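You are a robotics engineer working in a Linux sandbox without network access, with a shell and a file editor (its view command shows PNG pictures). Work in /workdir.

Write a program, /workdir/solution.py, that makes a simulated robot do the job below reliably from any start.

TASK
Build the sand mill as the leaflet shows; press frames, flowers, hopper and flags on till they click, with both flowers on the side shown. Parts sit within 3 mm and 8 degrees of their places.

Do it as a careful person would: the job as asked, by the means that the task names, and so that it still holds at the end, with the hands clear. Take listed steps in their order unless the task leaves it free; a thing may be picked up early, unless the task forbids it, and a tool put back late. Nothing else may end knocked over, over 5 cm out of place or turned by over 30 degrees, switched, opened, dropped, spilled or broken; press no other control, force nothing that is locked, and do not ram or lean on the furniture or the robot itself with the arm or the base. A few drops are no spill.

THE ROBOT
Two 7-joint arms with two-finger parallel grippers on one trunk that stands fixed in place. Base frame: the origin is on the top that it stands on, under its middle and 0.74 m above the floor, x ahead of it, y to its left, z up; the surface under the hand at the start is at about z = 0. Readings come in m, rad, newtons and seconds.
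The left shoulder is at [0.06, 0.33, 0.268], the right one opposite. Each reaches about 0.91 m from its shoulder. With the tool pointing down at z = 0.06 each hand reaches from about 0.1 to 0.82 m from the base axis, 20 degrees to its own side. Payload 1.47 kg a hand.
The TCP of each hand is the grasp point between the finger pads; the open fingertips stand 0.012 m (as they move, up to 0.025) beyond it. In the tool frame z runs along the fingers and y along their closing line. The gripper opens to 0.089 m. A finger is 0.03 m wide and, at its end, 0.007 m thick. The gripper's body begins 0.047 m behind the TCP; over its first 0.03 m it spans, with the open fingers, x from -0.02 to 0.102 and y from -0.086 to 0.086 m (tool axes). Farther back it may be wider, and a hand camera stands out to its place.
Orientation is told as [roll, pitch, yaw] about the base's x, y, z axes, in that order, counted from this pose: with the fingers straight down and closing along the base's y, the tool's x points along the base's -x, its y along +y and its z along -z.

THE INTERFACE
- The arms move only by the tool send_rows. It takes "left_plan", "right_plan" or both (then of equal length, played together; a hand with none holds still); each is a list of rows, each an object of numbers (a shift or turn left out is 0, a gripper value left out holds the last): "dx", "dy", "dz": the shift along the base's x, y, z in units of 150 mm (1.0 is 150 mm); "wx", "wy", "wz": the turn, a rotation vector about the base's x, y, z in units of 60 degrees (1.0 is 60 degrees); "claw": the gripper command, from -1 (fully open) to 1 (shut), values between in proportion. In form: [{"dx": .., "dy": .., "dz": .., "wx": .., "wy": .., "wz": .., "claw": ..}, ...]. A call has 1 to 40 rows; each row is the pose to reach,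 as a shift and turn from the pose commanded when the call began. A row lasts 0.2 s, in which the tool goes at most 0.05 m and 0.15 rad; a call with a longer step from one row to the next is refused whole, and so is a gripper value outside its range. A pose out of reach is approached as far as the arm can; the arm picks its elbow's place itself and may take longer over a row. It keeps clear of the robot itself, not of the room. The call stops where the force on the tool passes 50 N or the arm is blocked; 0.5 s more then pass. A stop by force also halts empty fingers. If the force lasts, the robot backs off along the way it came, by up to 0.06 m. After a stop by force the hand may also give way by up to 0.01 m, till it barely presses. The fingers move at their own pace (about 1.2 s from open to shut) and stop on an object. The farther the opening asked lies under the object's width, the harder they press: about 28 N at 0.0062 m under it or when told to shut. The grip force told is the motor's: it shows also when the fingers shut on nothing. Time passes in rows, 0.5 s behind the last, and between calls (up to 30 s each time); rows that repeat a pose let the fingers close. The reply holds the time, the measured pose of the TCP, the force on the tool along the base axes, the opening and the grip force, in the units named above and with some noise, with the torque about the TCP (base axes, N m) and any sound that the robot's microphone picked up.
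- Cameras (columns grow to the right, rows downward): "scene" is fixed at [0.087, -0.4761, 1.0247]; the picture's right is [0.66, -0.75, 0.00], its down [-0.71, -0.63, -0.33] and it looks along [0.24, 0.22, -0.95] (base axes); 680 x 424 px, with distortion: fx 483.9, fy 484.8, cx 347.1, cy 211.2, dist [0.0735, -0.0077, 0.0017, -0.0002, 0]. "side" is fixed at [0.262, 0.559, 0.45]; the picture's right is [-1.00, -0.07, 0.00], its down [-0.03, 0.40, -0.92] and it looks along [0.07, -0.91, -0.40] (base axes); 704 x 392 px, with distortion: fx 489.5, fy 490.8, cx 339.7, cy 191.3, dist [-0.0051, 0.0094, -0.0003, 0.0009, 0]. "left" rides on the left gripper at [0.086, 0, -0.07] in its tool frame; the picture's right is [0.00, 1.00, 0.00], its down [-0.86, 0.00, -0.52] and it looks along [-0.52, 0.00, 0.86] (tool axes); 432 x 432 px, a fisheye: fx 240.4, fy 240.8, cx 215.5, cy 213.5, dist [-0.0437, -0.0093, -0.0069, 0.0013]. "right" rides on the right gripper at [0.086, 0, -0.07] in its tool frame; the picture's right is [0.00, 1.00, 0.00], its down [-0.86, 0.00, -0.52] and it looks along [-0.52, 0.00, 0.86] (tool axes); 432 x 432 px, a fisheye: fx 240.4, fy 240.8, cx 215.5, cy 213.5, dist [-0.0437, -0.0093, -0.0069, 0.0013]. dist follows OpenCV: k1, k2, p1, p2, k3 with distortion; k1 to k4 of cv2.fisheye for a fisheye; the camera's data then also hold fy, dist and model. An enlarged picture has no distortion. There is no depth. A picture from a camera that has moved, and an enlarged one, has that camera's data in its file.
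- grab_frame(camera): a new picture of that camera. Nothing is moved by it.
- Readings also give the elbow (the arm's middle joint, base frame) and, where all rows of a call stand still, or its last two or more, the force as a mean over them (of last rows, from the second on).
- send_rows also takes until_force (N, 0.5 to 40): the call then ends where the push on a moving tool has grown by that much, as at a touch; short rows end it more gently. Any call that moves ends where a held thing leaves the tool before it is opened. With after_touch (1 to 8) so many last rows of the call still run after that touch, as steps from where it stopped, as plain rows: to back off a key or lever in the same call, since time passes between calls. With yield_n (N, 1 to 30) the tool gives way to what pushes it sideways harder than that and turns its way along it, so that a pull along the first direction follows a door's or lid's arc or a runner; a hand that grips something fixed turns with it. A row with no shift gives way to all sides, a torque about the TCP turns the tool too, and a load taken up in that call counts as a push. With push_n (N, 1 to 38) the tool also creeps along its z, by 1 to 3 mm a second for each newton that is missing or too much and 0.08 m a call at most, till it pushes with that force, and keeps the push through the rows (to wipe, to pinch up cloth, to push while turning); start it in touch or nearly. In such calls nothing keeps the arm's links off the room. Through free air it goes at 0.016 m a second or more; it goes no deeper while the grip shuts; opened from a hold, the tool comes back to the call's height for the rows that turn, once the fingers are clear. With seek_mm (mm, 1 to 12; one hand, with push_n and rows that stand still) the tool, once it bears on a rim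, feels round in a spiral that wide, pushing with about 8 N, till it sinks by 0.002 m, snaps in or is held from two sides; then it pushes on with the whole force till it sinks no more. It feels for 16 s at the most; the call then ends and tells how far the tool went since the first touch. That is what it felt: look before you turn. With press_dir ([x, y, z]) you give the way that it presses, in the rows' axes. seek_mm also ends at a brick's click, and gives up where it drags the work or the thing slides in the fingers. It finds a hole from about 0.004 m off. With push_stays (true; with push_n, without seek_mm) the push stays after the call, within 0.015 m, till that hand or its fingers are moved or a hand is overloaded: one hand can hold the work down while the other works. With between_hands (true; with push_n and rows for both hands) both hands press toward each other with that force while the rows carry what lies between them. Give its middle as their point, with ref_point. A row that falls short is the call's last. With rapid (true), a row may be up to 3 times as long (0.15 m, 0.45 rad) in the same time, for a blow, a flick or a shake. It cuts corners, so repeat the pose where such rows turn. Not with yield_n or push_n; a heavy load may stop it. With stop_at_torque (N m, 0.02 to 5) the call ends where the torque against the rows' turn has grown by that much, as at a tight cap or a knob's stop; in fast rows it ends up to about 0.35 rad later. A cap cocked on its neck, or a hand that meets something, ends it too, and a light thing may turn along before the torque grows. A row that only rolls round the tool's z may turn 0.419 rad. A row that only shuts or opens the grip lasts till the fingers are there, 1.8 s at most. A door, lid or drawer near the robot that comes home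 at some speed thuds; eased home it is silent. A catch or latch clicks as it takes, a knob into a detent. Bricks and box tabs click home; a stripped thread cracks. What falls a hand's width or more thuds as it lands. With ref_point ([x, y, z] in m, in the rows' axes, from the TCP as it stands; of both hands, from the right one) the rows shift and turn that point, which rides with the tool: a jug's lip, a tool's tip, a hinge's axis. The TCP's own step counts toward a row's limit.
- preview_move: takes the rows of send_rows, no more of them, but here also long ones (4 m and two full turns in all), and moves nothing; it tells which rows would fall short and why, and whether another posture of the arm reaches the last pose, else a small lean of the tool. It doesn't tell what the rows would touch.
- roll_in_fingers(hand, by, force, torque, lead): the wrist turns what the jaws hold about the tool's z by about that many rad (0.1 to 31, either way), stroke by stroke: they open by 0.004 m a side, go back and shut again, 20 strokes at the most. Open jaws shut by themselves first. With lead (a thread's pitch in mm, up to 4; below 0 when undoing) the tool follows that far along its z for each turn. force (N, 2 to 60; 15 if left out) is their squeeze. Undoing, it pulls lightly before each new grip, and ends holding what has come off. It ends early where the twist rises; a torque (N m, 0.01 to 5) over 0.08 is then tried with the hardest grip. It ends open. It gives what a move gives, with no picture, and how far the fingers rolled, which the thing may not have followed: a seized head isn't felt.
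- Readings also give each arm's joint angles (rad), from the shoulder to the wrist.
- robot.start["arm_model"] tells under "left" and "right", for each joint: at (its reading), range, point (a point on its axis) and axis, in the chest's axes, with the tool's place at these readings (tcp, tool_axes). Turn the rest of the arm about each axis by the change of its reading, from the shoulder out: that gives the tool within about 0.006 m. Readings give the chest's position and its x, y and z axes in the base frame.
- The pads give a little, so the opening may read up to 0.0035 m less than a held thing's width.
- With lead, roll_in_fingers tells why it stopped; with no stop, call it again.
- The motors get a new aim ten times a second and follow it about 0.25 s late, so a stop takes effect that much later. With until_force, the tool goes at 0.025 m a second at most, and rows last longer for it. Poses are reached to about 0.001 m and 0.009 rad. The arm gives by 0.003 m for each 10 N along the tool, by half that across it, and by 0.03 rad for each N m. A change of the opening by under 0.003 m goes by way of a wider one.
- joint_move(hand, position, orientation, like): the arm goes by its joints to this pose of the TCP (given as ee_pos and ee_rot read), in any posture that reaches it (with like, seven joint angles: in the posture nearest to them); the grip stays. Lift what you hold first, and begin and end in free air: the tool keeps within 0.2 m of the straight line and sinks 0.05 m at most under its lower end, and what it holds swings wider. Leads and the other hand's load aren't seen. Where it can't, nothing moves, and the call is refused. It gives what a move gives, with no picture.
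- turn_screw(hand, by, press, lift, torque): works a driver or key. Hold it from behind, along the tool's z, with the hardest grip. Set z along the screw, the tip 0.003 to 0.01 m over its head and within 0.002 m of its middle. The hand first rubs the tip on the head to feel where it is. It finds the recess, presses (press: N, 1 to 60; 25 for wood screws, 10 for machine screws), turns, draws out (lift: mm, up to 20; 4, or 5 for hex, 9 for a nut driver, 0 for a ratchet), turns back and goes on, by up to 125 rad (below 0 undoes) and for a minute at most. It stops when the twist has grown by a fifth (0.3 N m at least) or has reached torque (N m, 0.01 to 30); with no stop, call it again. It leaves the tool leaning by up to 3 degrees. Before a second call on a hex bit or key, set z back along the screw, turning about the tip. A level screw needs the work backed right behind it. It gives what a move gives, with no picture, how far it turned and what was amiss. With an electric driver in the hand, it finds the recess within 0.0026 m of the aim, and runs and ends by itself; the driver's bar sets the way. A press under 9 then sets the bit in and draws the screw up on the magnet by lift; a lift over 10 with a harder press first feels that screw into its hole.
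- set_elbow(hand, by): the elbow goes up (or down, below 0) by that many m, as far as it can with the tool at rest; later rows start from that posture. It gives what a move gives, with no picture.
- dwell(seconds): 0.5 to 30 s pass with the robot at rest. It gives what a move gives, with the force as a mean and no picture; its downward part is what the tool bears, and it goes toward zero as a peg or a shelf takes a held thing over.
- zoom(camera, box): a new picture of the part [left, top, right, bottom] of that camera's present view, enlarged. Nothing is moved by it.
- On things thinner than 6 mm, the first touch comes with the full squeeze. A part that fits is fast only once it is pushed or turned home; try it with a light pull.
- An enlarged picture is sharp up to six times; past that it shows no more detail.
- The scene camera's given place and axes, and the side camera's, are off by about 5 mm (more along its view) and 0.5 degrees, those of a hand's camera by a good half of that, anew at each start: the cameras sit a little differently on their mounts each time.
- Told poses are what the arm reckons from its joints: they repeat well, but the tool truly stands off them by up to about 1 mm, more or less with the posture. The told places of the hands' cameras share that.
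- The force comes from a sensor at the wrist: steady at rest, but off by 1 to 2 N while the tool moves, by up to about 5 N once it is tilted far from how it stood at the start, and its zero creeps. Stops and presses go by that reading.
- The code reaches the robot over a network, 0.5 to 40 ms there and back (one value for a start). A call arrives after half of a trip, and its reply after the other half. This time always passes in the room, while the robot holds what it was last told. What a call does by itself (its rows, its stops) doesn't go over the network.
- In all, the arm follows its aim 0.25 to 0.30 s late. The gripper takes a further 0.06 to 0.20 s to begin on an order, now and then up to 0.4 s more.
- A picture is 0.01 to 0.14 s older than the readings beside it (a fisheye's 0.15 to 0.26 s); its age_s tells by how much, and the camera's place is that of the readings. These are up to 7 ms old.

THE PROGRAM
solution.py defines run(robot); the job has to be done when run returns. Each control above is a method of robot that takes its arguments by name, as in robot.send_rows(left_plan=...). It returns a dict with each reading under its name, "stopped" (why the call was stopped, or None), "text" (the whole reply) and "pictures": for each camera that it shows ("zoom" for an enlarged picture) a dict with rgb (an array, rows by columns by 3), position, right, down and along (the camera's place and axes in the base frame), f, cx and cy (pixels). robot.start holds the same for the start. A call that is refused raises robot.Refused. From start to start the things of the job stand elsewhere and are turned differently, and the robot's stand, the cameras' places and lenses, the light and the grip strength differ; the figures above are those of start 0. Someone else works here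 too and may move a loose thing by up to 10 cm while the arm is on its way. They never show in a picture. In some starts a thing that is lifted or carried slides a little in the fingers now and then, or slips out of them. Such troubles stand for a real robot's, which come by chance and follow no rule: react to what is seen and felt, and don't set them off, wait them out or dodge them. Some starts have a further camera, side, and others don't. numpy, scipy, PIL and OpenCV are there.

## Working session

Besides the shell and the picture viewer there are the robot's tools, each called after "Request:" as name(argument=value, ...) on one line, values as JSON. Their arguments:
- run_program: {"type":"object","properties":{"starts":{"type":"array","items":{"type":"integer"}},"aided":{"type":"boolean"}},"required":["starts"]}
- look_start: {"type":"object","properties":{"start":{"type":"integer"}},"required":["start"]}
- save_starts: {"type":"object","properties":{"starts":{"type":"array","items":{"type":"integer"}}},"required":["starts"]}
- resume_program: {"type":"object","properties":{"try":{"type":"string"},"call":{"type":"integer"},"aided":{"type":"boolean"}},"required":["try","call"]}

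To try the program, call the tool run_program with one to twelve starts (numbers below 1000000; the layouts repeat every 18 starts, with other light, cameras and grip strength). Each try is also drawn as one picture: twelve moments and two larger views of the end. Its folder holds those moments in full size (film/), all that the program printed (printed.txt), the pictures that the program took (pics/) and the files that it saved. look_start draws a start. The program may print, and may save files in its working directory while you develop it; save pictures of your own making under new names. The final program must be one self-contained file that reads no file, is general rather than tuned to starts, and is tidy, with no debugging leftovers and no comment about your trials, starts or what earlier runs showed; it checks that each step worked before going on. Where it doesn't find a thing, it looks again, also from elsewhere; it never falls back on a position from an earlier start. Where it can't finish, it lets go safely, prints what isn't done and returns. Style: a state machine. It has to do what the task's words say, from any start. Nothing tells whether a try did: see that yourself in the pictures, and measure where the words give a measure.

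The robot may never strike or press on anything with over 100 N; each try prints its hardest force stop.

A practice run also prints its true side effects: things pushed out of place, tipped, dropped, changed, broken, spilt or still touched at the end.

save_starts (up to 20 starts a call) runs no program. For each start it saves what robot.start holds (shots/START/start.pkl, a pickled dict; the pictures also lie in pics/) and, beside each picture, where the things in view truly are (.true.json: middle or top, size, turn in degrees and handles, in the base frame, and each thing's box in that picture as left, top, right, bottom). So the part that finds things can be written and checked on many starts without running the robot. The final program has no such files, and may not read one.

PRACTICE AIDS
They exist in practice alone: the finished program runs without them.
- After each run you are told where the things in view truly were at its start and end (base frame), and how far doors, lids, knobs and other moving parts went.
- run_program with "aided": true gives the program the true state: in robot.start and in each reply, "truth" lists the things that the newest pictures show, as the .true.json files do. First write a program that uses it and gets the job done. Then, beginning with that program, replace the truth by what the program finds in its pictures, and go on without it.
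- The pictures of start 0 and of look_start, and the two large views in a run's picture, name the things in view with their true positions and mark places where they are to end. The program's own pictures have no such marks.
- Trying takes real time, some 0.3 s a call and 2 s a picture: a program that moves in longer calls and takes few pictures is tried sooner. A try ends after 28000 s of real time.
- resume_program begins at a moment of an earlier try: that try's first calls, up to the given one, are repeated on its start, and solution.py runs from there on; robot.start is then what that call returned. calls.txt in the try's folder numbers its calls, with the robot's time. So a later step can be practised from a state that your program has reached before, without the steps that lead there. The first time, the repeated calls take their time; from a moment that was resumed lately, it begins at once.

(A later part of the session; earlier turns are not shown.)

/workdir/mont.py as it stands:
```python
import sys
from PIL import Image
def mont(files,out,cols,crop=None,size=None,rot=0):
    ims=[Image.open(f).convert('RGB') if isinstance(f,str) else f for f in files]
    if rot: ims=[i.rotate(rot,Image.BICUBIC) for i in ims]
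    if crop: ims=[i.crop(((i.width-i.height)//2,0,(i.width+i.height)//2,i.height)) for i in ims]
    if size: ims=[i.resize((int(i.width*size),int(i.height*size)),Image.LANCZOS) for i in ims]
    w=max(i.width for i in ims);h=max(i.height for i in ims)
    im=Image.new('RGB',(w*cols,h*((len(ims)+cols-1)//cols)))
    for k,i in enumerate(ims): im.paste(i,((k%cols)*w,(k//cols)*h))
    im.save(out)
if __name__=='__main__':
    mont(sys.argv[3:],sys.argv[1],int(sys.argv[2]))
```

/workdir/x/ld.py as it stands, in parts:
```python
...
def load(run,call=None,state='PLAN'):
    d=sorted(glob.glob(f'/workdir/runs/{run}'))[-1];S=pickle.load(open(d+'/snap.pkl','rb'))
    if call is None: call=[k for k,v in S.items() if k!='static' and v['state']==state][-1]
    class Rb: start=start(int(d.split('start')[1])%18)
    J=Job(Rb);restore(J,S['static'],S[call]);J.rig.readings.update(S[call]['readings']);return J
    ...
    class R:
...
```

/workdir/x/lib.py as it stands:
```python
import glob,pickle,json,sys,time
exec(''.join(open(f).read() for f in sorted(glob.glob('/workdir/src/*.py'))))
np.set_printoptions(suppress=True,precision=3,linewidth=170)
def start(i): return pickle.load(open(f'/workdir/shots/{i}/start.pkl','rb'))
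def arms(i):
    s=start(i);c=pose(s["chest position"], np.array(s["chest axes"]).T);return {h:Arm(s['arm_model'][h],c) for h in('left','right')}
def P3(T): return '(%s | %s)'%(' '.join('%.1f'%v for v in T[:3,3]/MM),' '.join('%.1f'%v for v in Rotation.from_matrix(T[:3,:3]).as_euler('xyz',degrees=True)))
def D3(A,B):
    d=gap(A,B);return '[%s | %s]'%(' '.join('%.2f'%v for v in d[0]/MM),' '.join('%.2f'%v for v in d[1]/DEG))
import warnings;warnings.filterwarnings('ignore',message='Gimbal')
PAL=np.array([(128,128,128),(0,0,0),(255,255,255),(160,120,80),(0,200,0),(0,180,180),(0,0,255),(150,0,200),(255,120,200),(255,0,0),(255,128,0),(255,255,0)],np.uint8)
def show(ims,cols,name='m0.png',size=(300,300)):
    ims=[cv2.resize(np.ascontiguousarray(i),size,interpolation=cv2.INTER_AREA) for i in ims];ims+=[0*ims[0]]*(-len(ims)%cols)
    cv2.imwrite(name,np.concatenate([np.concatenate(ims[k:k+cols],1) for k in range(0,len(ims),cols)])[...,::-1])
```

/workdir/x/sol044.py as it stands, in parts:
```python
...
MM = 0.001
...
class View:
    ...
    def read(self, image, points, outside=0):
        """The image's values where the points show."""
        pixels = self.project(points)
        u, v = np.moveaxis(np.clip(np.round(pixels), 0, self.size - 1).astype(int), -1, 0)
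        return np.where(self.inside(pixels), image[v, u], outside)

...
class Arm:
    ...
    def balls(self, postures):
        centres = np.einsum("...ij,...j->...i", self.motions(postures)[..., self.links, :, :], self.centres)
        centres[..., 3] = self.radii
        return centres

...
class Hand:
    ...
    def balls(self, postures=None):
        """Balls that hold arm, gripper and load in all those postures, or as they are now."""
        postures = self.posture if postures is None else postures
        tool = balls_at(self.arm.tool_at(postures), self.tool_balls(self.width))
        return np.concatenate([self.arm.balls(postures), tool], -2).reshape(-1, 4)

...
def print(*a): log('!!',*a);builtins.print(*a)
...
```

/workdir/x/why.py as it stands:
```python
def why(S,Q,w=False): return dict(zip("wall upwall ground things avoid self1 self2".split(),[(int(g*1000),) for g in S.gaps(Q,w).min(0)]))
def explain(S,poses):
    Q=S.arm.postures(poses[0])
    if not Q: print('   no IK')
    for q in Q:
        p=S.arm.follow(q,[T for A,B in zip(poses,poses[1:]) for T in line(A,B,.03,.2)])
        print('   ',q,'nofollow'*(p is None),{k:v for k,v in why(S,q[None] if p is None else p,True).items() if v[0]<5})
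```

View /workdir/m.png

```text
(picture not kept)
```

```bash
cd /workdir && sed -n 1,133p src/g_find.py; sed -n '168,$p' src/g_find.py; sed -n '/^class Kind/,/^def /p' src/c_parts.py; sed -n '118,175p' src/c_parts.py
```

```text
# ---------------------------------------------------------------------------
# Finding parts in wide views: by colour, then by outline, then by edges
# ---------------------------------------------------------------------------

CELL = 8 * MM
VOLUME = lattice(np.arange(-0.2, 0.8, CELL), np.arange(-0.96, 0.8, CELL), np.arange(CELL / 2, 0.32, CELL))


def grown(mask, pixels):
    disc = cv2.getStructuringElement(cv2.MORPH_ELLIPSE, (2 * pixels + 1,) * 2)
    return cv2.dilate(mask.astype(np.uint8), disc) > 0


def laid_down(kind, T):
    """The nearest pose in which the part lies still on the table."""
    vector = min((swing(T[:3, :3] @ twin.T @ rest[2, :3], EZ) for rest in kind.rests
                  for twin in (kind.twins if kind.folds else turn(EZ * (heading(rest[2]) - heading(T[2])))[None])[:, :3, :3]),
                 key=norm)
    laid = turn(vector, apply(T, kind.middle)) @ T
    return moved(laid, -EZ * apply(laid, kind.corners)[:, 2].min())


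def apart(kind, A, B):
    """How far a part's corners are apart in two poses, at the most."""
    return np.abs(apply(A, kind.corners) - apply(B, kind.corners)).max()


def body_of(part, slack=3):
    """A part as a body for a fit. If it seems to lie on the table or stand in its holder, it is kept there."""
    if part.in_holder:
        upright = turn(swing(part.pose[:3, 2], EZ), part.middle) @ part.pose
        upright[2, 3], tilt = HELD_AT[part.kind], 0.1 if part.kind is FLOWER else 1.5
        return Body([(part.kind, upright)], (slack, slack, 0.2, tilt, tilt, 2 * slack))
    laid = laid_down(part.kind, part.pose)
    if apart(part.kind, laid, part.pose) < (15 if part.kind is BASE else 1.5 if part.kind is FLAG else 4) * MM:
        return Body([(part.kind, laid)], (slack, slack, 0.2, 0.1, 0.1, slack))
    return Body([part.piece], (slack,) * 6)


class Patch:
    """What a view shows round a point, in cells: 1 for a kind's colour, -1 for background, 0 where it can't tell."""

    HALF = 36

    def __init__(self, view, image, point, kind):
        self.eye = view.eye
        along = unit(point - self.eye)
        axes = turn(swing(EZ, along))[:3, :3]
        cell = max(2.6 * MM, kind.radius / 18) / norm(point - self.eye)
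        steps = (np.arange(-self.HALF, self.HALF, 0.5) + 0.25) * cell
        fine = view.read(image, self.eye + lattice(steps, steps, [1])[:, :, 0] @ axes.T)
        self.values = np.pad(cv2.resize(fine.astype(np.float32), None, fx=0.5, fy=0.5)[1:-1, 1:-1], 1)
        self.lens = axes / (cell, cell, 1)
        skin = kind.skin[kind.skin[:, 2] > kind.edge_points[:, 2].min() - 1 * MM]
        self.skin = skin[spread(skin, kind.radius / 18)].astype(np.float32)

    def covered(self, poses):
        maps = (poses[:, :3, :3].swapaxes(1, 2) @ self.lens).astype(np.float32)
        rays = self.skin @ maps + ((poses[:, None, :3, 3] - self.eye) @ self.lens).astype(np.float32)
        u, v = (np.clip(rays[..., i] / rays[..., 2] + self.HALF, 0, 2 * self.HALF - 1).astype(np.int32) for i in (0, 1))
        cells = np.zeros((len(poses), *self.values.shape), bool)
        cells[np.arange(len(poses))[:, None], u, v] = True
        return cells

    def gain(self, poses):
        return self.covered(poses).reshape(len(poses), -1) @ self.values.ravel()

    def match(self, T):
        """The cells that speak for the pose, and all that speak."""
        cells = self.covered(T[None])[0]
        inside, around = self.values[cells], self.values[grown(cells, 5) & ~grown(cells, 1)]
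        return np.array([inside.clip(0).sum(), np.abs(inside).clip(0.1).sum() + around.clip(0).sum()])


def outline_match(patches, T):
    """How well the pose explains the patches, from 0 to 1."""
    support, total = sum((patch.match(T) for patch in patches), np.array([0, 1]))
    return support / total


def outline_poses(kind, point, patches, support):
    """Different poses near the point, on something up to that high, that fill the patches well; the best first."""
    def placed(rests, values):
        tilts = Rotation.from_rotvec(values[:, 3:] * (1, 1, 0)) * Rotation.from_rotvec(values[:, 3:] * EZ)
        T = rests.copy()
        T[:, :3, :3] = tilts.as_matrix() @ rests[:, :3, :3]
        T[:, :2, 3] = values[:, :2] - T[:, :2, :3] @ kind.middle
        T[:, 2, 3] = values[:, 2] - (T[:, 2, :3] @ kind.corners.T).min(1)
        return T

    rests = np.array([turn(EZ * yaw * DEG) @ rest for rest in kind.rests
                      for yaw in range(0, 360 // (kind.folds or 12) if abs(rest[2, 2]) > 0.99 else 360, 20)])
    values = np.zeros((len(rests), 6))   # x, y, the height of its lowest point, two tilts and the yaw
    values[:, :3] = point - placed(rests, values)[:, :3] @ np.r_[kind.middle, 1]
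    for keep, size in ((32, 14), (20, 9), (14, 6), (10, 4), (8, 2.5), (8, 1.5)):
        brood = max(8, 400 // len(rests))
        noise = RANDOM.normal(size=(len(rests), brood, 6)) * size * (MM, MM, 0.7 * MM, 0.6 * DEG, 0.6 * DEG, DEG)
        noise *= np.linspace(0, 1, brood)[:, None] ** 0.5
        tried = values[:, None] + noise
        tried[..., 2] = tried[..., 2].clip(0, support)
        poses = placed(np.repeat(rests, brood, 0), tried.reshape(-1, 6))
        gains = sum(patch.gain(poses) for patch in patches).reshape(-1, brood)
        gains = gains - np.abs(gains) * 0.15 * np.linalg.norm(tried[..., 3:5], axis=2)
        order = np.argsort(-gains.max(1))[:keep]
        rests, values = rests[order], tried[order, gains.argmax(1)[order]]
    poses = []
    for T in placed(rests, values):
        if all(kind.miss(T, other)[1] > 18 * DEG for other in poses):
            poses.append(T)
    return poses[:3]


def best_fit(kind, guesses, views, others):
    """Of some rough poses, the one whose edges fit the views best, as a fitted body."""
    def merit(body):
        sunk = max(0, -apply(body.pose, kind.corners)[:, 2].min() - 2 * MM)
        upside_down, propped_up = body.pose[2, 2] < -0.9, body.sigma[2] > 1
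        return (body.score - 0.3 - sunk / (20 * MM) - 0.08 * upside_down - 0.04 * propped_up) * body.points

    bodies = [body_of(Part(kind, T), 4) for T in guesses]
    for body in bodies:
        fit([body], views, others, reach=3 * MM)
    DEBUG.append([(int(math.acos(np.clip(b.pose[2,2],-1,1))/DEG), round(float(b.score),2), b.points) for b in bodies])
    return max(bodies, key=merit)


def second_thoughts(kind, T, views, others):
    """The best fit among a pose and those that it may be mistaken for."""
    guesses = [T @ lookalike for lookalike in kind.lookalikes]
    guesses += [laid for T in guesses if 1.5 * MM < apart(kind, laid := laid_down(kind, T), T) < 14 * MM]
    return best_fit(kind, guesses, views, others)


    """Finds parts in some wide views of a still scene. What has been found no longer counts as evidence."""

    def __init__(self, views, region, close_views=lambda points: []):
        self.views, self.region, self.close_views = views, region, close_views
        self.found = []
        self.taken = [np.zeros(view.labels.shape, bool) for view in views]
        indices = [np.arange(view.labels.size, dtype=np.int32).reshape(view.labels.shape) for view in views]
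        self.pixels = [view.read(image, VOLUME) for view, image in zip(views, indices)]
        self.bare = self.count(~grown(~view.mask("wood"), 2) for view in views)

    def count(self, masks):
        """For each cell of the volume, in how many of the views' masks it shows."""
        return sum(mask.ravel()[pixels].astype(np.int8) for mask, pixels in zip(masks, self.pixels))

    def note(self, part):
        self.found.append(part)
        for view, taken in zip(self.views, self.taken):
            taken |= grown(view.silhouette(triangles_of([part.piece])), 2)

    def seeds(self, kind):
        """Points where the views agree on a patch of the kind's colour, the likeliest first."""
        votes = self.count(grown(self.own(view, kind), 2) for view in self.views)
        votes = (2 * votes - 2 - 5 * self.bare).clip(0).astype(np.float32) * self.region
        plan = votes.max(2)
        blobs = ndimage.gaussian_filter(plan, 0.45 * kind.radius / CELL)
        blobs -= 1.3 * ndimage.gaussian_filter(plan, 0.9 * kind.radius / CELL)
        peaks = np.argwhere((blobs == ndimage.maximum_filter(blobs, 5)) & (blobs > 0.04))
        for i, j in sorted(peaks, key=lambda peak: -blobs[tuple(peak)])[:8]:
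            window = np.s_[max(0, i - 3):i + 4, max(0, j - 3):j + 4]
            yield np.average(VOLUME[window].reshape(-1, 3), 0, votes[window].ravel() ** 4 + 1e-6)

    def own(self, view, kind):
        """Where the view shows that kind's colour, other than as a fringe or on parts found so far."""
        alike = {"red": ("red", "pink", "orange"), "yellow": ("yellow", "pink")}.get(kind.colour, [kind.colour])
        known = grown(view.silhouette(triangles_of(p.piece for p in self.found if p.kind.colour in alike)), 2)
        return ndimage.binary_opening(view.mask(kind.colour), np.ones((2, 2))) & ~known

    def evidence(self, kind, point):
        """The views that show most of the kind's colour round the point, and their patches."""
        patches = {}
        for view, taken in zip(self.views, self.taken):
            own, wood = self.own(view, kind), view.mask("wood")
            fringe = grown(own, 1) & ~own
            background = np.where(wood | view.mask("other"), 1.0, 0.15) * ~(own | fringe | taken)
            patches[view] = Patch(view, own + 0.5 * (fringe & ~wood) - background, point, kind)
        amounts = {view: patch.values[24:-24, 24:-24].clip(0).sum() for view, patch in patches.items()}
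        views = sorted(filter(amounts.get, patches), key=lambda view: -amounts[view] / norm(view.eye - point) ** 3)[:4]
        return views, [patches[view] for view in views]

    def confirms(self, part, others):
        """Whether the views still show the part in its place."""
        return colour_share([part.piece], self.views, triangles_of([part.piece] + near(others, part.middle, 0.15))) > 0.6

    def find(self, kind):
        """One more part of that kind, or None."""
        candidates = []
        for point in self.seeds(kind):
            views, patches = self.evidence(kind, point)
            if len(views) >= 2:
                under = [part.skin[np.linalg.norm(part.skin - point, axis=1) < kind.radius, 2] for part in self.found]
                guesses = outline_poses(kind, point, patches, max(np.concatenate([[24 * MM], *under])))
                candidates.append((outline_match(patches, guesses[0]), guesses, views, patches, point))
                if candidates[-1][0] > 0.85:
                    break
        best, best_merit = None, 1.1
        for match, guesses, views, patches, point in sorted(candidates, key=lambda candidate: -candidate[0])[:3]:
            if match > 0.35 and best_merit < 1.3:
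                close, others = self.close_views(apply(guesses[0], kind.corners)), near(self.found, point)
                views = (close + views)[:4]
                body = second_thoughts(kind, best_fit(kind, guesses, views, others).pose, views, others)
                DEBUG.append((round(float(match), 2), round(float(outline_match(patches, body.pose)), 2)))
                part = Part(kind, rolled_right(body.pose, views, others) if kind is FLAG else body.pose)
                edges, outline = np.array([body.score, outline_match(patches, part.pose)]) + 0.08 * part.in_holder
                if edges > 0.45 and edges + outline > best_merit:
                    best, best_merit = part, edges + outline
        if best:
            self.note(best)
        return best

    def leaflet(self, base):
        """The leaflet, which leans somewhere behind the base."""
        places = lattice(np.arange(0.3, 0.7, 0.01), base.middle[1] + np.arange(-0.3, 0.3, 0.015), [0]).reshape(-1, 1, 3)
        points = places + LEAFLET.skin[spread(LEAFLET.skin, 30 * MM)]
        votes = sum(view.read(view.mask("white") - 2.0 * view.mask("wood") - 0.5 * view.mask("other"), points)
                    for view in self.views)
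        body = Body([(LEAFLET, pose(places[votes.sum(1).argmax(), 0]))], (15, 15, 0.1, 0.1, 0.1, 6))
        fit([body], self.views, reach=15 * MM)
        return Part(LEAFLET, body.pose)

    def clutter(self, low, high):
        """Points on the hull of all else that stands on the table between two corners."""
        filled = (self.bare == 0) & (self.count(self.taken) == 0) & (sum(pixels > 0 for pixels in self.pixels) > 0)
        filled &= ((VOLUME[..., :2] > low) & (VOLUME[..., :2] < high)).all(-1)
        filled[..., 0] = ndimage.binary_opening(filled[..., 0], np.ones((3, 3)))
        filled = np.logical_and.accumulate(filled, 2)
        return VOLUME[filled & ~ndimage.binary_erosion(filled, border_value=1)]


DEBUG = []
class Kind:
    """One kind of part: its colour and shape, how many turns about z leave it alike (0: any)
    and which of its directions may point down when it lies or stands still.
    Its double is a half turn after which it looks nearly the same."""

    def __init__(self, name, colour, mesh, folds, rests, count=1, double=None):
        self.name, self.colour, self.folds, self.count = name, colour, folds, count
        self.lookalikes = [np.eye(4)] + ([] if double is None else [double])
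        self.mesh = in_metres(mesh)
        edges = self.mesh.edges
        pieces = np.maximum(1, np.round(np.linalg.norm(edges[:, 1] - edges[:, 0], axis=1) / (1.8 * MM))).astype(int)
        share = np.concatenate([(np.arange(n) + 0.5) / n for n in pieces])[:, None]
        edges = np.repeat(edges, pieces, 0)
        self.edge_points = edges[:, 0] * (1 - share) + edges[:, 1] * share
        self.edge_ways = np.concatenate([unit(edges[:, 1:2] - edges[:, :1]), edges[:, 2:]], 1)
        skin = []
        for corners in self.mesh.triangles:
            n = math.ceil(np.linalg.norm(corners - np.roll(corners, 1, 0), axis=1).max() / (2 * MM))
            i, j = np.triu_indices(n + 1)
            skin.append(np.c_[i, j - i, n - j] / n @ corners)
        skin = np.concatenate([self.mesh.triangles.reshape(-1, 3)] + skin)
        self.skin = skin[spread(skin, 3 * MM)]
        self.middle = (skin.min(0) + skin.max(0)) / 2
        self.radius = float(np.linalg.norm(skin - self.middle, axis=1).max())
        hull = ConvexHull(self.mesh.triangles.reshape(-1, 3))
        self.corners = hull.points[hull.vertices]
        self.twins = np.array([turn(EZ * a) for a in np.linspace(0, 2 * math.pi, folds or 24, endpoint=False)])
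        self.rests = [turn(swing(unit(down), -EZ)) for down in rests]

    def nearest_twin(self, T, like):
        """Of the poses that look the same as T, the one turned most like another."""
        between = T[:3, :3].T @ like[:3, :3]
        angle = math.atan2(between[1, 0] - between[0, 1], between[0, 0] + between[1, 1])
        if self.folds:
            angle = round(angle * self.folds / (2 * math.pi)) * 2 * math.pi / self.folds
        return T @ turn(EZ * angle)

    def miss(self, T, goal):
        """By how far and by what angle a pose is off the goal."""
        by, vector = gap(T, self.nearest_twin(goal, T))
        return norm(by), norm(vector)


BASE = Kind("base", "green", base_mesh(), 1, [-EZ], double=turn(EZ * math.pi))
TALL_FRAME = Kind("blue frame", "blue", frame_mesh(19.8, 36.6, 79.8), 2, [EY, -EZ], count=2)
SHORT_FRAME = Kind("teal frame", "teal", frame_mesh(10.8, 27.8, 61.8), 2, [EY, -EZ], count=2)
BIG_WHEEL = Kind("yellow wheel", "yellow", wheel_mesh(32), 0, [EY, (0, 1, -1.8), (0, 1, 1.1)], double=overturned(0))
SMALL_WHEEL = Kind("orange wheel", "orange", wheel_mesh(24), 0, [EY, (0, 1, -1.3), (0, 1, 0.8)], double=overturned(0))
FLOOR = Kind("floor", "white", plate_mesh(16, 13, oblong(4.5, 11.5), 30), 2, [-EZ, EZ, EY], double=overturned(6))
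ROOF = Kind("roof", "purple", plate_mesh(12, 8.6, circle(3.5, 12), 42), 2, [-EZ, EZ, EY], double=overturned(6))
FLOWER = Kind("flower", "pink", flower_mesh(), 6, [-EZ, EZ, (0, 1, -1.3)], count=2, double=overturned(11.5))
HOPPER = Kind("hopper", "red", hopper_mesh(), 0, [-EZ, EZ, (0, 1, -0.72)])
SIEVE = Kind("sieve", "white", sieve_mesh(), 0, [-EZ, (0, 1, 0.82)])
FLAG = Kind("flag", "yellow", POLE + PENNANT, 1, [(1, 0.12, 0.03), (-1, 0.12, 0.03), (0.6, -1, 0.03), (-0.6, -1, 0.03)],
            count=2)
SPADE = Kind("spade", "red", spade_mesh(), 2, [EY, -EZ])
RAKE = Kind("rake", "blue", rake_mesh(), 2, [EY, -EZ])
RACK = Kind("rack", "wood", prism(oblong(36, 98), 0, 16), 2, [-EZ])
STAND = Kind("stand", "wood", stand_mesh(), 1, [-EZ])
LEAFLET = Kind("leaflet", "white", prism(oblong(1, 210), 9, 307).at(turn(EY * 30 * DEG)), 1, [-EZ])
KIT = [BASE, ROOF, FLOOR, BIG_WHEEL, SMALL_WHEEL, HOPPER, TALL_FRAME, SHORT_FRAME, SIEVE, FLOWER, SPADE, RAKE, FLAG]
# Parts that stand upright in or on a holder, and how high their origin is there.
HELD_AT = {TALL_FRAME: 16 * MM, SHORT_FRAME: 16 * MM, SPADE: 4 * MM, RAKE: 4 * MM, FLOWER: 22 * MM}


@dataclass(eq=False)
class Part:
    kind: Kind
    pose: np.ndarray
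    setbacks: tuple = ()   # the errands for it that went wrong
    asides: int = 0        # how often it has been set aside

    @property
    def piece(self):
        return self.kind, self.pose

    @property
    def skin(self):
        return apply(self.pose, self.kind.skin)

    @property
    def middle(self):
        return apply(self.pose, self.kind.middle)

    @property
    def in_holder(self):
        return self.pose[2, 2] > 0.85 and abs(self.pose[2, 3] - HELD_AT.get(self.kind, math.inf)) < 0.42 * self.kind.radius



    def nearest_twin(self, T, like):
        """Of the poses that look the same as T, the one turned most like another."""
        between = T[:3, :3].T @ like[:3, :3]
        angle = math.atan2(between[1, 0] - between[0, 1], between[0, 0] + between[1, 1])
        if self.folds:
            angle = round(angle * self.folds / (2 * math.pi)) * 2 * math.pi / self.folds
        return T @ turn(EZ * angle)

    def miss(self, T, goal):
        """By how far and by what angle a pose is off the goal."""
        by, vector = gap(T, self.nearest_twin(goal, T))
        return norm(by), norm(vector)


BASE = Kind("base", "green", base_mesh(), 1, [-EZ], double=turn(EZ * math.pi))
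TALL_FRAME = Kind("blue frame", "blue", frame_mesh(19.8, 36.6, 79.8), 2, [EY, -EZ], count=2)
SHORT_FRAME = Kind("teal frame", "teal", frame_mesh(10.8, 27.8, 61.8), 2, [EY, -EZ], count=2)
BIG_WHEEL = Kind("yellow wheel", "yellow", wheel_mesh(32), 0, [EY, (0, 1, -1.8), (0, 1, 1.1)], double=overturned(0))
SMALL_WHEEL = Kind("orange wheel", "orange", wheel_mesh(24), 0, [EY, (0, 1, -1.3), (0, 1, 0.8)], double=overturned(0))
FLOOR = Kind("floor", "white", plate_mesh(16, 13, oblong(4.5, 11.5), 30), 2, [-EZ, EZ, EY], double=overturned(6))
ROOF = Kind("roof", "purple", plate_mesh(12, 8.6, circle(3.5, 12), 42), 2, [-EZ, EZ, EY], double=overturned(6))
FLOWER = Kind("flower", "pink", flower_mesh(), 6, [-EZ, EZ, (0, 1, -1.3)], count=2, double=overturned(11.5))
HOPPER = Kind("hopper", "red", hopper_mesh(), 0, [-EZ, EZ, (0, 1, -0.72)])
SIEVE = Kind("sieve", "white", sieve_mesh(), 0, [-EZ, (0, 1, 0.82)])
FLAG = Kind("flag", "yellow", POLE + PENNANT, 1, [(1, 0.12, 0.03), (-1, 0.12, 0.03), (0.6, -1, 0.03), (-0.6, -1, 0.03)],
            count=2)
SPADE = Kind("spade", "red", spade_mesh(), 2, [EY, -EZ])
RAKE = Kind("rake", "blue", rake_mesh(), 2, [EY, -EZ])
RACK = Kind("rack", "wood", prism(oblong(36, 98), 0, 16), 2, [-EZ])
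STAND = Kind("stand", "wood", stand_mesh(), 1, [-EZ])
LEAFLET = Kind("leaflet", "white", prism(oblong(1, 210), 9, 307).at(turn(EY * 30 * DEG)), 1, [-EZ])
KIT = [BASE, ROOF, FLOOR, BIG_WHEEL, SMALL_WHEEL, HOPPER, TALL_FRAME, SHORT_FRAME, SIEVE, FLOWER, SPADE, RAKE, FLAG]
# Parts that stand upright in or on a holder, and how high their origin is there.
HELD_AT = {TALL_FRAME: 16 * MM, SHORT_FRAME: 16 * MM, SPADE: 4 * MM, RAKE: 4 * MM, FLOWER: 22 * MM}


@dataclass(eq=False)
class Part:
    kind: Kind
    pose: np.ndarray
    setbacks: tuple = ()   # the errands for it that went wrong
    asides: int = 0        # how often it has been set aside

    @property
    def piece(self):
        return self.kind, self.pose

    @property
    def skin(self):
        return apply(self.pose, self.kind.skin)

    @property
    def middle(self):
        return apply(self.pose, self.kind.middle)

    @property
    def in_holder(self):
```

```bash
cd /workdir
for s in 91 95 97 102 105; do echo -- $s; grep -E "hopper" runs/044_start$s/out.txt | grep -E "FIND|PICK_UP|fit|!!" | sed 's/\[\[.*//' | cut -c1-150 | awk '/ 1[789].\.. \|| 2...\.. \|| 20.\.. \|/{next}1' | head -12; done
```

```text
-- 91
  FIND hopper (478.3 -148.0 10.0 | -42.2 -3.5 26.0) 
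== 461 PICK_UP clicks 4 hopper right seat 11  (478.3 -148.0 10.0 | -42.2 -3.5 26.0) lean 28 cost 1.6
  fit49 hopper s 0.28 c 0.88 n 759 v2 (475.9 -145.3 3.6 | -35.7 -3.4 26.7) moved [-2.3 2.7 -6.4 | 5.8 3.0 1.1]
!! PICK_UP: the hopper is not where it was expected
  FIND hopper (464.3 -126.5 -0.1 | 0.1 0.0 28.0) 
== 497 PICK_UP clicks 4 hopper left seat 11  (464.3 -126.5 -0.1 | 0.1 0.0 28.0) lean 0 cost 0.0
  fit50 hopper s 0.77 c 0.97 n 511 v2 (465.1 -127.0 -0.1 | 0.0 0.0 28.2) moved [0.8 -0.5 -0.1 | 0.0 0.0 0.2]
!! PICK_UP: the fingers did not close on the hopper
== 508 PICK_UP clicks 4 hopper right seat 11  (465.1 -127.0 -0.1 | 0.0 0.0 28.0) lean 0 cost 0.2
  fit51 hopper s 0.05 c 0.00 n 727 v2 (463.8 -131.9 0.0 | 0.0 0.0 28.2) moved [-1.3 -4.8 0.0 | -0.0 0.0 0.2]
!! PICK_UP: the hopper is not where it was expected
  FIND hopper (399.3 -157.3 5.4 | -54.2 -4.8 110.7) 
-- 95
  FIND hopper (575.6 -254.4 -0.1 | 0.0 0.1 1.1) 
== 429 PICK_UP clicks 4 hopper right seat 11  (575.6 -254.4 -0.1 | 0.0 0.1 1.1) lean 0 cost 0.8
  fit45 hopper s 0.77 c 0.91 n 739 v2 (575.9 -254.4 -0.1 | 0.1 0.0 1.8) moved [0.3 -0.0 -0.1 | 0.1 0.0 0.7]
!! PICK_UP: seen from close by, the hopper needs another grasp
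== 436 PICK_UP clicks 4 hopper right seat 11  (575.9 -254.4 -0.1 | 0.1 0.0 1.1) lean 0 cost 1.3
  fit46 hopper s 0.75 c 0.89 n 740 v2 (576.6 -255.0 -0.1 | 0.0 0.0 1.5) moved [0.7 -0.6 -0.1 | 0.0 0.0 0.4]
-- 97
  FIND hopper (431.3 -99.7 5.9 | -54.2 -1.3 63.5) 
== 570 PICK_UP clicks 4 hopper right seat 11  (431.3 -99.7 5.9 | -54.2 -1.3 63.5) lean 14 cost 3.9
  fit55 hopper s 0.21 c 0.81 n 694 v2 (425.9 -103.3 5.7 | -54.2 -1.3 58.8) moved [-5.4 -3.6 0.1 | 0.0 0.0 -4.6]
!! PICK_UP: the hopper is not where it was expected
  FIND hopper (401.1 -83.5 -0.2 | 0.0 0.0 23.1) 
== 604 PICK_UP clicks 4 hopper left seat 11  (401.1 -83.5 -0.2 | 0.0 0.0 23.1) lean 0 cost 0.0
  fit56 hopper s 0.77 c 0.92 n 486 v2 (401.9 -84.4 -0.2 | -0.0 -0.0 23.1) moved [0.8 -0.9 -0.2 | -0.0 -0.0 0.0]
-- 102
  FIND hopper (279.8 -497.0 -0.1 | 0.0 0.0 14.2) 
== 427 PICK_UP clicks 4 hopper right seat 11  (279.8 -497.0 -0.1 | 0.0 0.0 14.2) lean 29 cost 2.9
  fit45 hopper s 0.73 c 0.76 n 419 v2 (280.0 -497.1 -0.2 | -0.0 -0.0 14.3) moved [0.2 -0.1 -0.2 | 0.0 -0.0 0.1]
!! PICK_UP: seen from close by, the hopper needs another grasp
== 433 PICK_UP clicks 4 hopper right seat 11  (280.0 -497.1 -0.2 | -0.0 -0.0 14.2) lean 14 cost 3.7
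  fit46 hopper s 0.78 c 0.89 n 428 v2 (280.3 -496.8 -0.2 | 0.0 -0.0 14.3) moved [0.3 0.3 -0.2 | 0.0 -0.0 0.1]
-- 105
  FIND hopper (392.0 -495.8 -0.2 | 0.0 0.0 -4.7) 
!! PLAN: no way was found to fetch the hopper
  FIND hopper (391.9 -495.3 -0.2 | 0.1 0.0 6.5) 
!! PLAN: no way was found to fetch the hopper
  FIND hopper (392.5 -494.8 -0.1 | 0.1 -0.0 20.8) 
!! PLAN: no way was found to fetch the hopper
  FIND hopper (393.1 -495.2 -0.2 | 0.1 -0.0 16.1) 
== 550 PICK_UP clicks 4 hopper right seat 11  (393.1 -495.2 -0.2 | 0.1 -0.0 16.1) lean 14 cost 3.2
  fit46 hopper s 0.83 c 0.93 n 367 v1 (392.5 -496.3 -0.3 | 0.1 0.0 16.5) moved [-0.6 -1.1 -0.3 | 0.1 0.0 0.4]
```

```bash
cd /workdir && grep -B14 -A3 "rake caught" runs/044_start103/out.txt | cut -c1-190 | grep -v joint_move;  grep -B11 -A1 "spade caught" runs/044_start97/out.txt | cut -c1-190;  grep -B5 -A0 "^!!.*forearm on" runs/044_start93/out.txt | cut -c1-330; grep -B7 "#268" runs/044_start94/out.txt | cut -c1-200 | grep -v fit
```

```text
   #524 t=749.5 cpu 0.0 send_rows  right (389.3 -720.2 223.2 | 0.0 -14.7 -89.7) F[-0.3, 0.8, -0.9] w6.0/27
== 524 INSERT clicks 5
   #527 t=757.2 cpu 0.2 send_rows  right (354.4 -426.5 131.8 | -0.0 -15.0 86.6) F[0.0, 0.8, -0.4] w6.0/28
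  fit56 rake s 0.53 c 0.71 n 103 v2 (354.0 -419.8 42.3 | -0.6 -0.2 -94.3) moved [-0.6 0.8 -0.2 | -0.0 0.6 -0.7]
  fit56 base s 0.63 c 0.97 n 551 v2 (318.4 -356.9 -0.2 | 0.0 -0.0 -93.5) moved [-0.2 -0.6 -0.2 | -0.0 -0.0 0.3]
  HOLD (16.7 0.8 88.5 | 179.7 15.2 1.0)
   #531 t=759.7 cpu 0.3 send_rows  right (354.3 -428.3 121.5 | -0.5 -14.9 87.3) F[0.0, 0.8, -0.5] w6.0/27
  fit57 rake s 0.50 c 0.79 n 99 v2 (354.3 -420.8 31.3 | -0.2 -0.1 -94.0) moved [-0.3 0.9 -0.3 | 0.2 0.1 -0.2]
  fit57 base s 0.64 c 0.97 n 506 v2 (318.2 -357.1 -0.4 | 0.0 -0.0 -93.5) moved [-0.2 -0.2 -0.2 | -0.0 -0.0 -0.0]
  HOLD (15.9 1.0 89.1 | 179.6 15.0 1.1)
   #535 t=762.1 cpu 0.3 send_rows  right (354.2 -429.3 120.1 | -0.5 -14.9 87.8) F[0.0, 0.8, -0.3] w6.0/28
   #536 t=763.6 cpu 0.0 send_rows until_force=3 right (354.3 -429.4 117.0 | -0.5 -14.9 87.8) F[-0.2, 0.8, 0.3] w6.0/28 stopped in row 5 (right hand): the force on the tool changed by as much
!! INSERT: the rake caught on its way in
== 536 FINISH clicks 5
   #538 t=772.2 cpu 0.0 send_rows  right (353.9 -429.0 162.8 | -0.5 -14.9 87.8) F[-0.3, 0.7, -0.5] w6.0/27
   #686 t=1081.1 cpu 0.3 joint_move  right (356.6 -124.8 133.3 | 0.0 -26.9 120.1) F[-0.2, -1.1, 0.5] w74.4/0 q[0.34 -0.16 0.03 2.54 0.59 0.94 1.01] dq 0.03
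   #687 t=1083.1 cpu 0.0 send_rows  left (337.1 29.0 141.0 | 0.1 -24.9 -90.0) F[0.1, -0.3, -0.3] w4.1/26
  fit65 spade s 0.63 c 0.89 n 217 v2 (336.9 18.5 42.7 | 0.3 -0.6 90.3) moved [-0.5 0.3 -0.4 | 0.6 0.4 0.1]
  fit65 base s 0.66 c 0.86 n 835 v2 (297.9 -42.0 -0.2 | 0.0 0.0 -89.9) moved [-0.0 1.3 -0.2 | 0.0 -0.0 -0.3]
  HOLD (32.0 -0.5 93.8 | -179.7 25.5 -0.2)
   #691 t=1086.5 cpu 0.4 send_rows  left (337.4 31.6 130.2 | 0.6 -25.4 -90.2) F[0.2, -0.1, -0.1] w4.1/25
  fit66 spade s 0.65 c 0.85 n 215 v2 (338.0 21.1 31.9 | -0.1 -0.1 90.1) moved [0.2 0.8 0.2 | 0.0 -0.0 -0.2]
  fit66 base s 0.64 c 0.85 n 830 v2 (298.0 -42.0 -0.3 | 0.0 0.0 -89.7) moved [0.1 0.0 -0.1 | 0.0 -0.0 0.1]
  HOLD (32.8 -0.3 93.3 | -179.6 25.5 -0.1)
   #695 t=1089.1 cpu 0.3 send_rows  left (337.6 30.6 128.4 | 0.6 -25.4 -90.2) F[-0.1, 0.0, -0.2] w4.1/26
   #696 t=1090.7 cpu 0.0 send_rows until_force=3 left (337.7 30.6 125.7 | 0.6 -25.4 -90.2) F[0.0, 0.0, 0.1] w4.1/26 stopped in row 5 (left hand): the force on the tool changed by as much as 
!! INSERT: the spade caught on its way in
== 696 RECOVER clicks 5
   #609 t=946.3 cpu 0.0 send_rows  left (340.5 -366.1 224.5 | 0.1 -24.9 -89.8) F[-0.1, -0.1, 0.2] w5.9/28
== 609 INSERT clicks 5
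   #610 t=947.7 cpu 0.4 joint_move  left (345.8 -361.3 239.4 | 9.3 -23.7 -104.7) F[0.5, -0.2, 0.1] w5.9/27 q[1.13 0.69 0.03 1.19 0.14 0.84 2.43] dq 0.01
   #611 t=951.8 cpu 0.0 joint_move  left (358.2 -82.4 164.1 | 0.2 -24.9 89.5) F[0.4, 0.1, 0.4] w5.9/27 q[1.02 0.49 0.03 1.54 -0.23 1.49 -0.47] dq 0.03
   #612 t=956.0 cpu 1.6 joint_move  right (239.8 -248.8 494.5 | -18.7 2.3 80.7) F[-0.1, -0.6, -0.7] w74.2/0 q[0.21 -0.96 0.18 2.02 -0.04 1.80 2.04] dq 1.42 LIKE [-0.29 -1.3   0.19  2.75  1.38  2.93  0.91] the right forearm leant on something, up to 31 N stops so far: 1 stopped (right hand): the arm was blocked (forearm on someth
!! INSERT: the right arm was stopped: stopped (right hand): the arm was blocked (forearm on something outside); the commanded pose is now the measured one
== 264 INSERT clicks 2
   #265 t=374.5 cpu 0.9 joint_move  left (279.2 -163.1 281.2 | 16.1 0.8 119.2) F[0.7, 0.1, -0.3] w46.0/26 q[1.05 0.20 -0.02 1.67 0.30 1.28 -0.11] dq 0.04
   REFUSED joint_move joint_move was refused: it found no way there; nothing moved
   #266 t=375.6 cpu 0.0 joint_move  left (268.1 -216.6 259.4 | 7.7 1.5 102.9) F[0.7, 0.0, -0.1] w46.0/26 q[1.13 0.38 0.04 1.46 0.13 1.30 -0.22] dq 0.04
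   REFUSED joint_move joint_move was refused: it found no way there; nothing moved
   #267 t=376.5 cpu 0.0 joint_move  left (258.9 -243.0 248.1 | 4.0 0.9 95.0) F[0.5, -0.1, 0.3] w46.0/26 q[1.21 0.47 -0.00 1.35 0.07 1.32 -0.29] dq 0.00
   REFUSED joint_move joint_move was refused: it found no way there; nothing moved
   #268 t=377.6 cpu 0.0 send_rows  left (249.2 -265.0 237.2 | 0.7 0.1 88.5) F[0.8, -0.2, 0.0] w46.0/26 left hand out of reach, approached as far as the arm can: row 2 (row 2: the arm would meet the ot
```

```bash
cd /workdir && grep -E "#(50[3-7]) " runs/044_start91/out.txt | cut -c1-200; grep -E "#(59[0-9]|60[0-9]) .*right" runs/044_start93/out.txt | cut -c1-200|tail -3; grep -E "#(34[0-4]) |fit3[5-7] " runs/044_start97/out.txt | cut -c1-200; cat > x/t4.py <<'E'
exec(open('/workdir/x/ld.py').read())
J=load('044_start93',609);R=J.hands[1];q0=R.posture;print(q0,J.world.low,J.world.high)
q1=np.array([-0.29,-1.3,0.19,2.75,1.38,2.93,0.91]);qs=np.array([0.21,-0.96,0.18,2.02,-0.04,1.80,2.04])
print((qs-q0)/(q1-q0))
for q in (q0,qs,q1): print((R.arm.balls(q)[13:20]/MM).astype(int).tolist())
s=start(3)
for k,p in s['pictures'].items(): print(k,p['position'])
import glob
print([ (f[-14:],json.load(open(f))['position']) for f in glob.glob('runs/044_start93/pics/000*s*.json')])
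E
OMP_NUM_THREADS=1 python3 x/t4.py; python3 mont.py m.png 2 runs/044_start91/fit049.jpg runs/044_start91/fit050.jpg runs/044_start97/fit055.jpg runs/044_start93/film/09*.png
```

```text
   #504 t=739.3 cpu 0.4 send_rows  left (465.1 -127.3 90.3 | -0.2 -0.2 133.1) F[-0.3, -0.5, -0.5] w74.5/0
   #505 t=742.6 cpu 0.0 send_rows until_force=4 left (464.9 -126.9 50.0 | -0.2 -0.2 133.1) F[0.0, -0.1, -0.4] w74.5/0
   #506 t=744.6 cpu 0.0 send_rows  left (465.0 -126.9 50.1 | -0.2 -0.1 133.0) F[-0.1, -0.1, -0.4] w0.0/22
   #507 t=746.8 cpu 0.0 send_rows  left (465.0 -126.9 50.1 | -0.2 -0.1 133.0) F[-0.1, -0.1, -0.5] w73.9/0
   #592 t=913.5 cpu 0.0 send_rows  right (317.8 -10.7 288.4 | -0.3 -0.2 -131.7) F[0.2, -0.5, 0.0] w74.2/0
   #598 t=926.8 cpu 0.6 joint_move  right (290.6 -42.7 448.1 | 18.9 -26.9 87.0) F[-0.2, 0.9, -0.1] w74.2/0 q[0.28 -0.39 0.17 1.88 0.63 1.71 2.05] dq 0.01
   #599 t=928.1 cpu 0.0 joint_move  right (180.9 -207.8 491.8 | 0.1 -4.4 54.7) F[0.3, 0.3, -0.3] w74.2/0 q[0.07 -0.90 0.20 1.91 0.24 2.06 2.51] dq 0.02
  fit35 flower s 0.82 c 0.95 n 436 v2 (240.7 -317.2 22.0 | 0.0 0.0 23.7) moved [0.3 -0.6 -0.0 | 0.0 0.0 0.1]
   #341 t=484.7 cpu 0.4 send_rows  left (240.9 -317.2 89.4 | 0.2 0.1 143.5) F[0.6, 0.0, 0.2] w52.5/0
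   #342 t=488.0 cpu 0.0 send_rows until_force=4 left (241.0 -317.0 49.3 | 0.2 0.0 143.5) F[0.6, 0.2, -0.1] w52.5/0
   #343 t=489.8 cpu 0.0 send_rows  left (241.0 -316.9 49.2 | 0.2 0.0 143.5) F[0.5, 0.3, 0.1] w0.0/20
   #344 t=491.8 cpu 0.0 send_rows  left (241.0 -316.9 49.1 | 0.2 0.0 143.5) F[0.6, 0.0, 0.1] w52.9/0
  fit36 flower s 0.06 c 0.01 n 292 v2 (237.2 -324.5 22.0 | 0.0 0.0 29.6) moved [-3.6 -7.3 0.0 | 0.0 0.0 5.9]
  fit37 flower s 0.82 c 0.92 n 436 v2 (299.7 -350.2 21.9 | -0.0 -0.0 20.1) moved [-0.5 -0.1 -0.1 | -0.0 -0.0 0.1]
[ 0.072 -0.901  0.206  1.904  0.234  2.065  2.508] [-0.116 -0.478] [0.688 1.092]
[-0.381  0.148  1.625  0.137 -0.239 -0.306  0.293]
[[-121, -342, 412, 54], [-137, -333, 490, 56], [-125, -391, 499, 56], [-105, -377, 558, 52], [-83, -326, 617, 52], [-55, -292, 634, 45], [-17, -286, 657, 40]]
[[-126, -369, 401, 54], [-147, -364, 478, 56], [-129, -420, 486, 56], [-106, -404, 544, 52], [-87, -352, 602, 52], [-62, -315, 618, 45], [-24, -304, 640, 40]]
[[-154, -265, 330, 54], [-194, -243, 395, 56], [-208, -300, 406, 56], [-161, -303, 450, 52], [-96, -275, 488, 52], [-51, -260, 488, 45], [-7, -271, 489, 40]]
scene [-0.064  0.092  0.991]
right [ 0.335 -0.316  0.308]
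left [0.302 0.052 0.35 ]
side [0.408 0.747 0.4  ]
[('000_scene.json', [-0.0505, 0.0475, 1.0091]), ('/000_side.json', [0.2892, 0.7722, 0.4373])]
```

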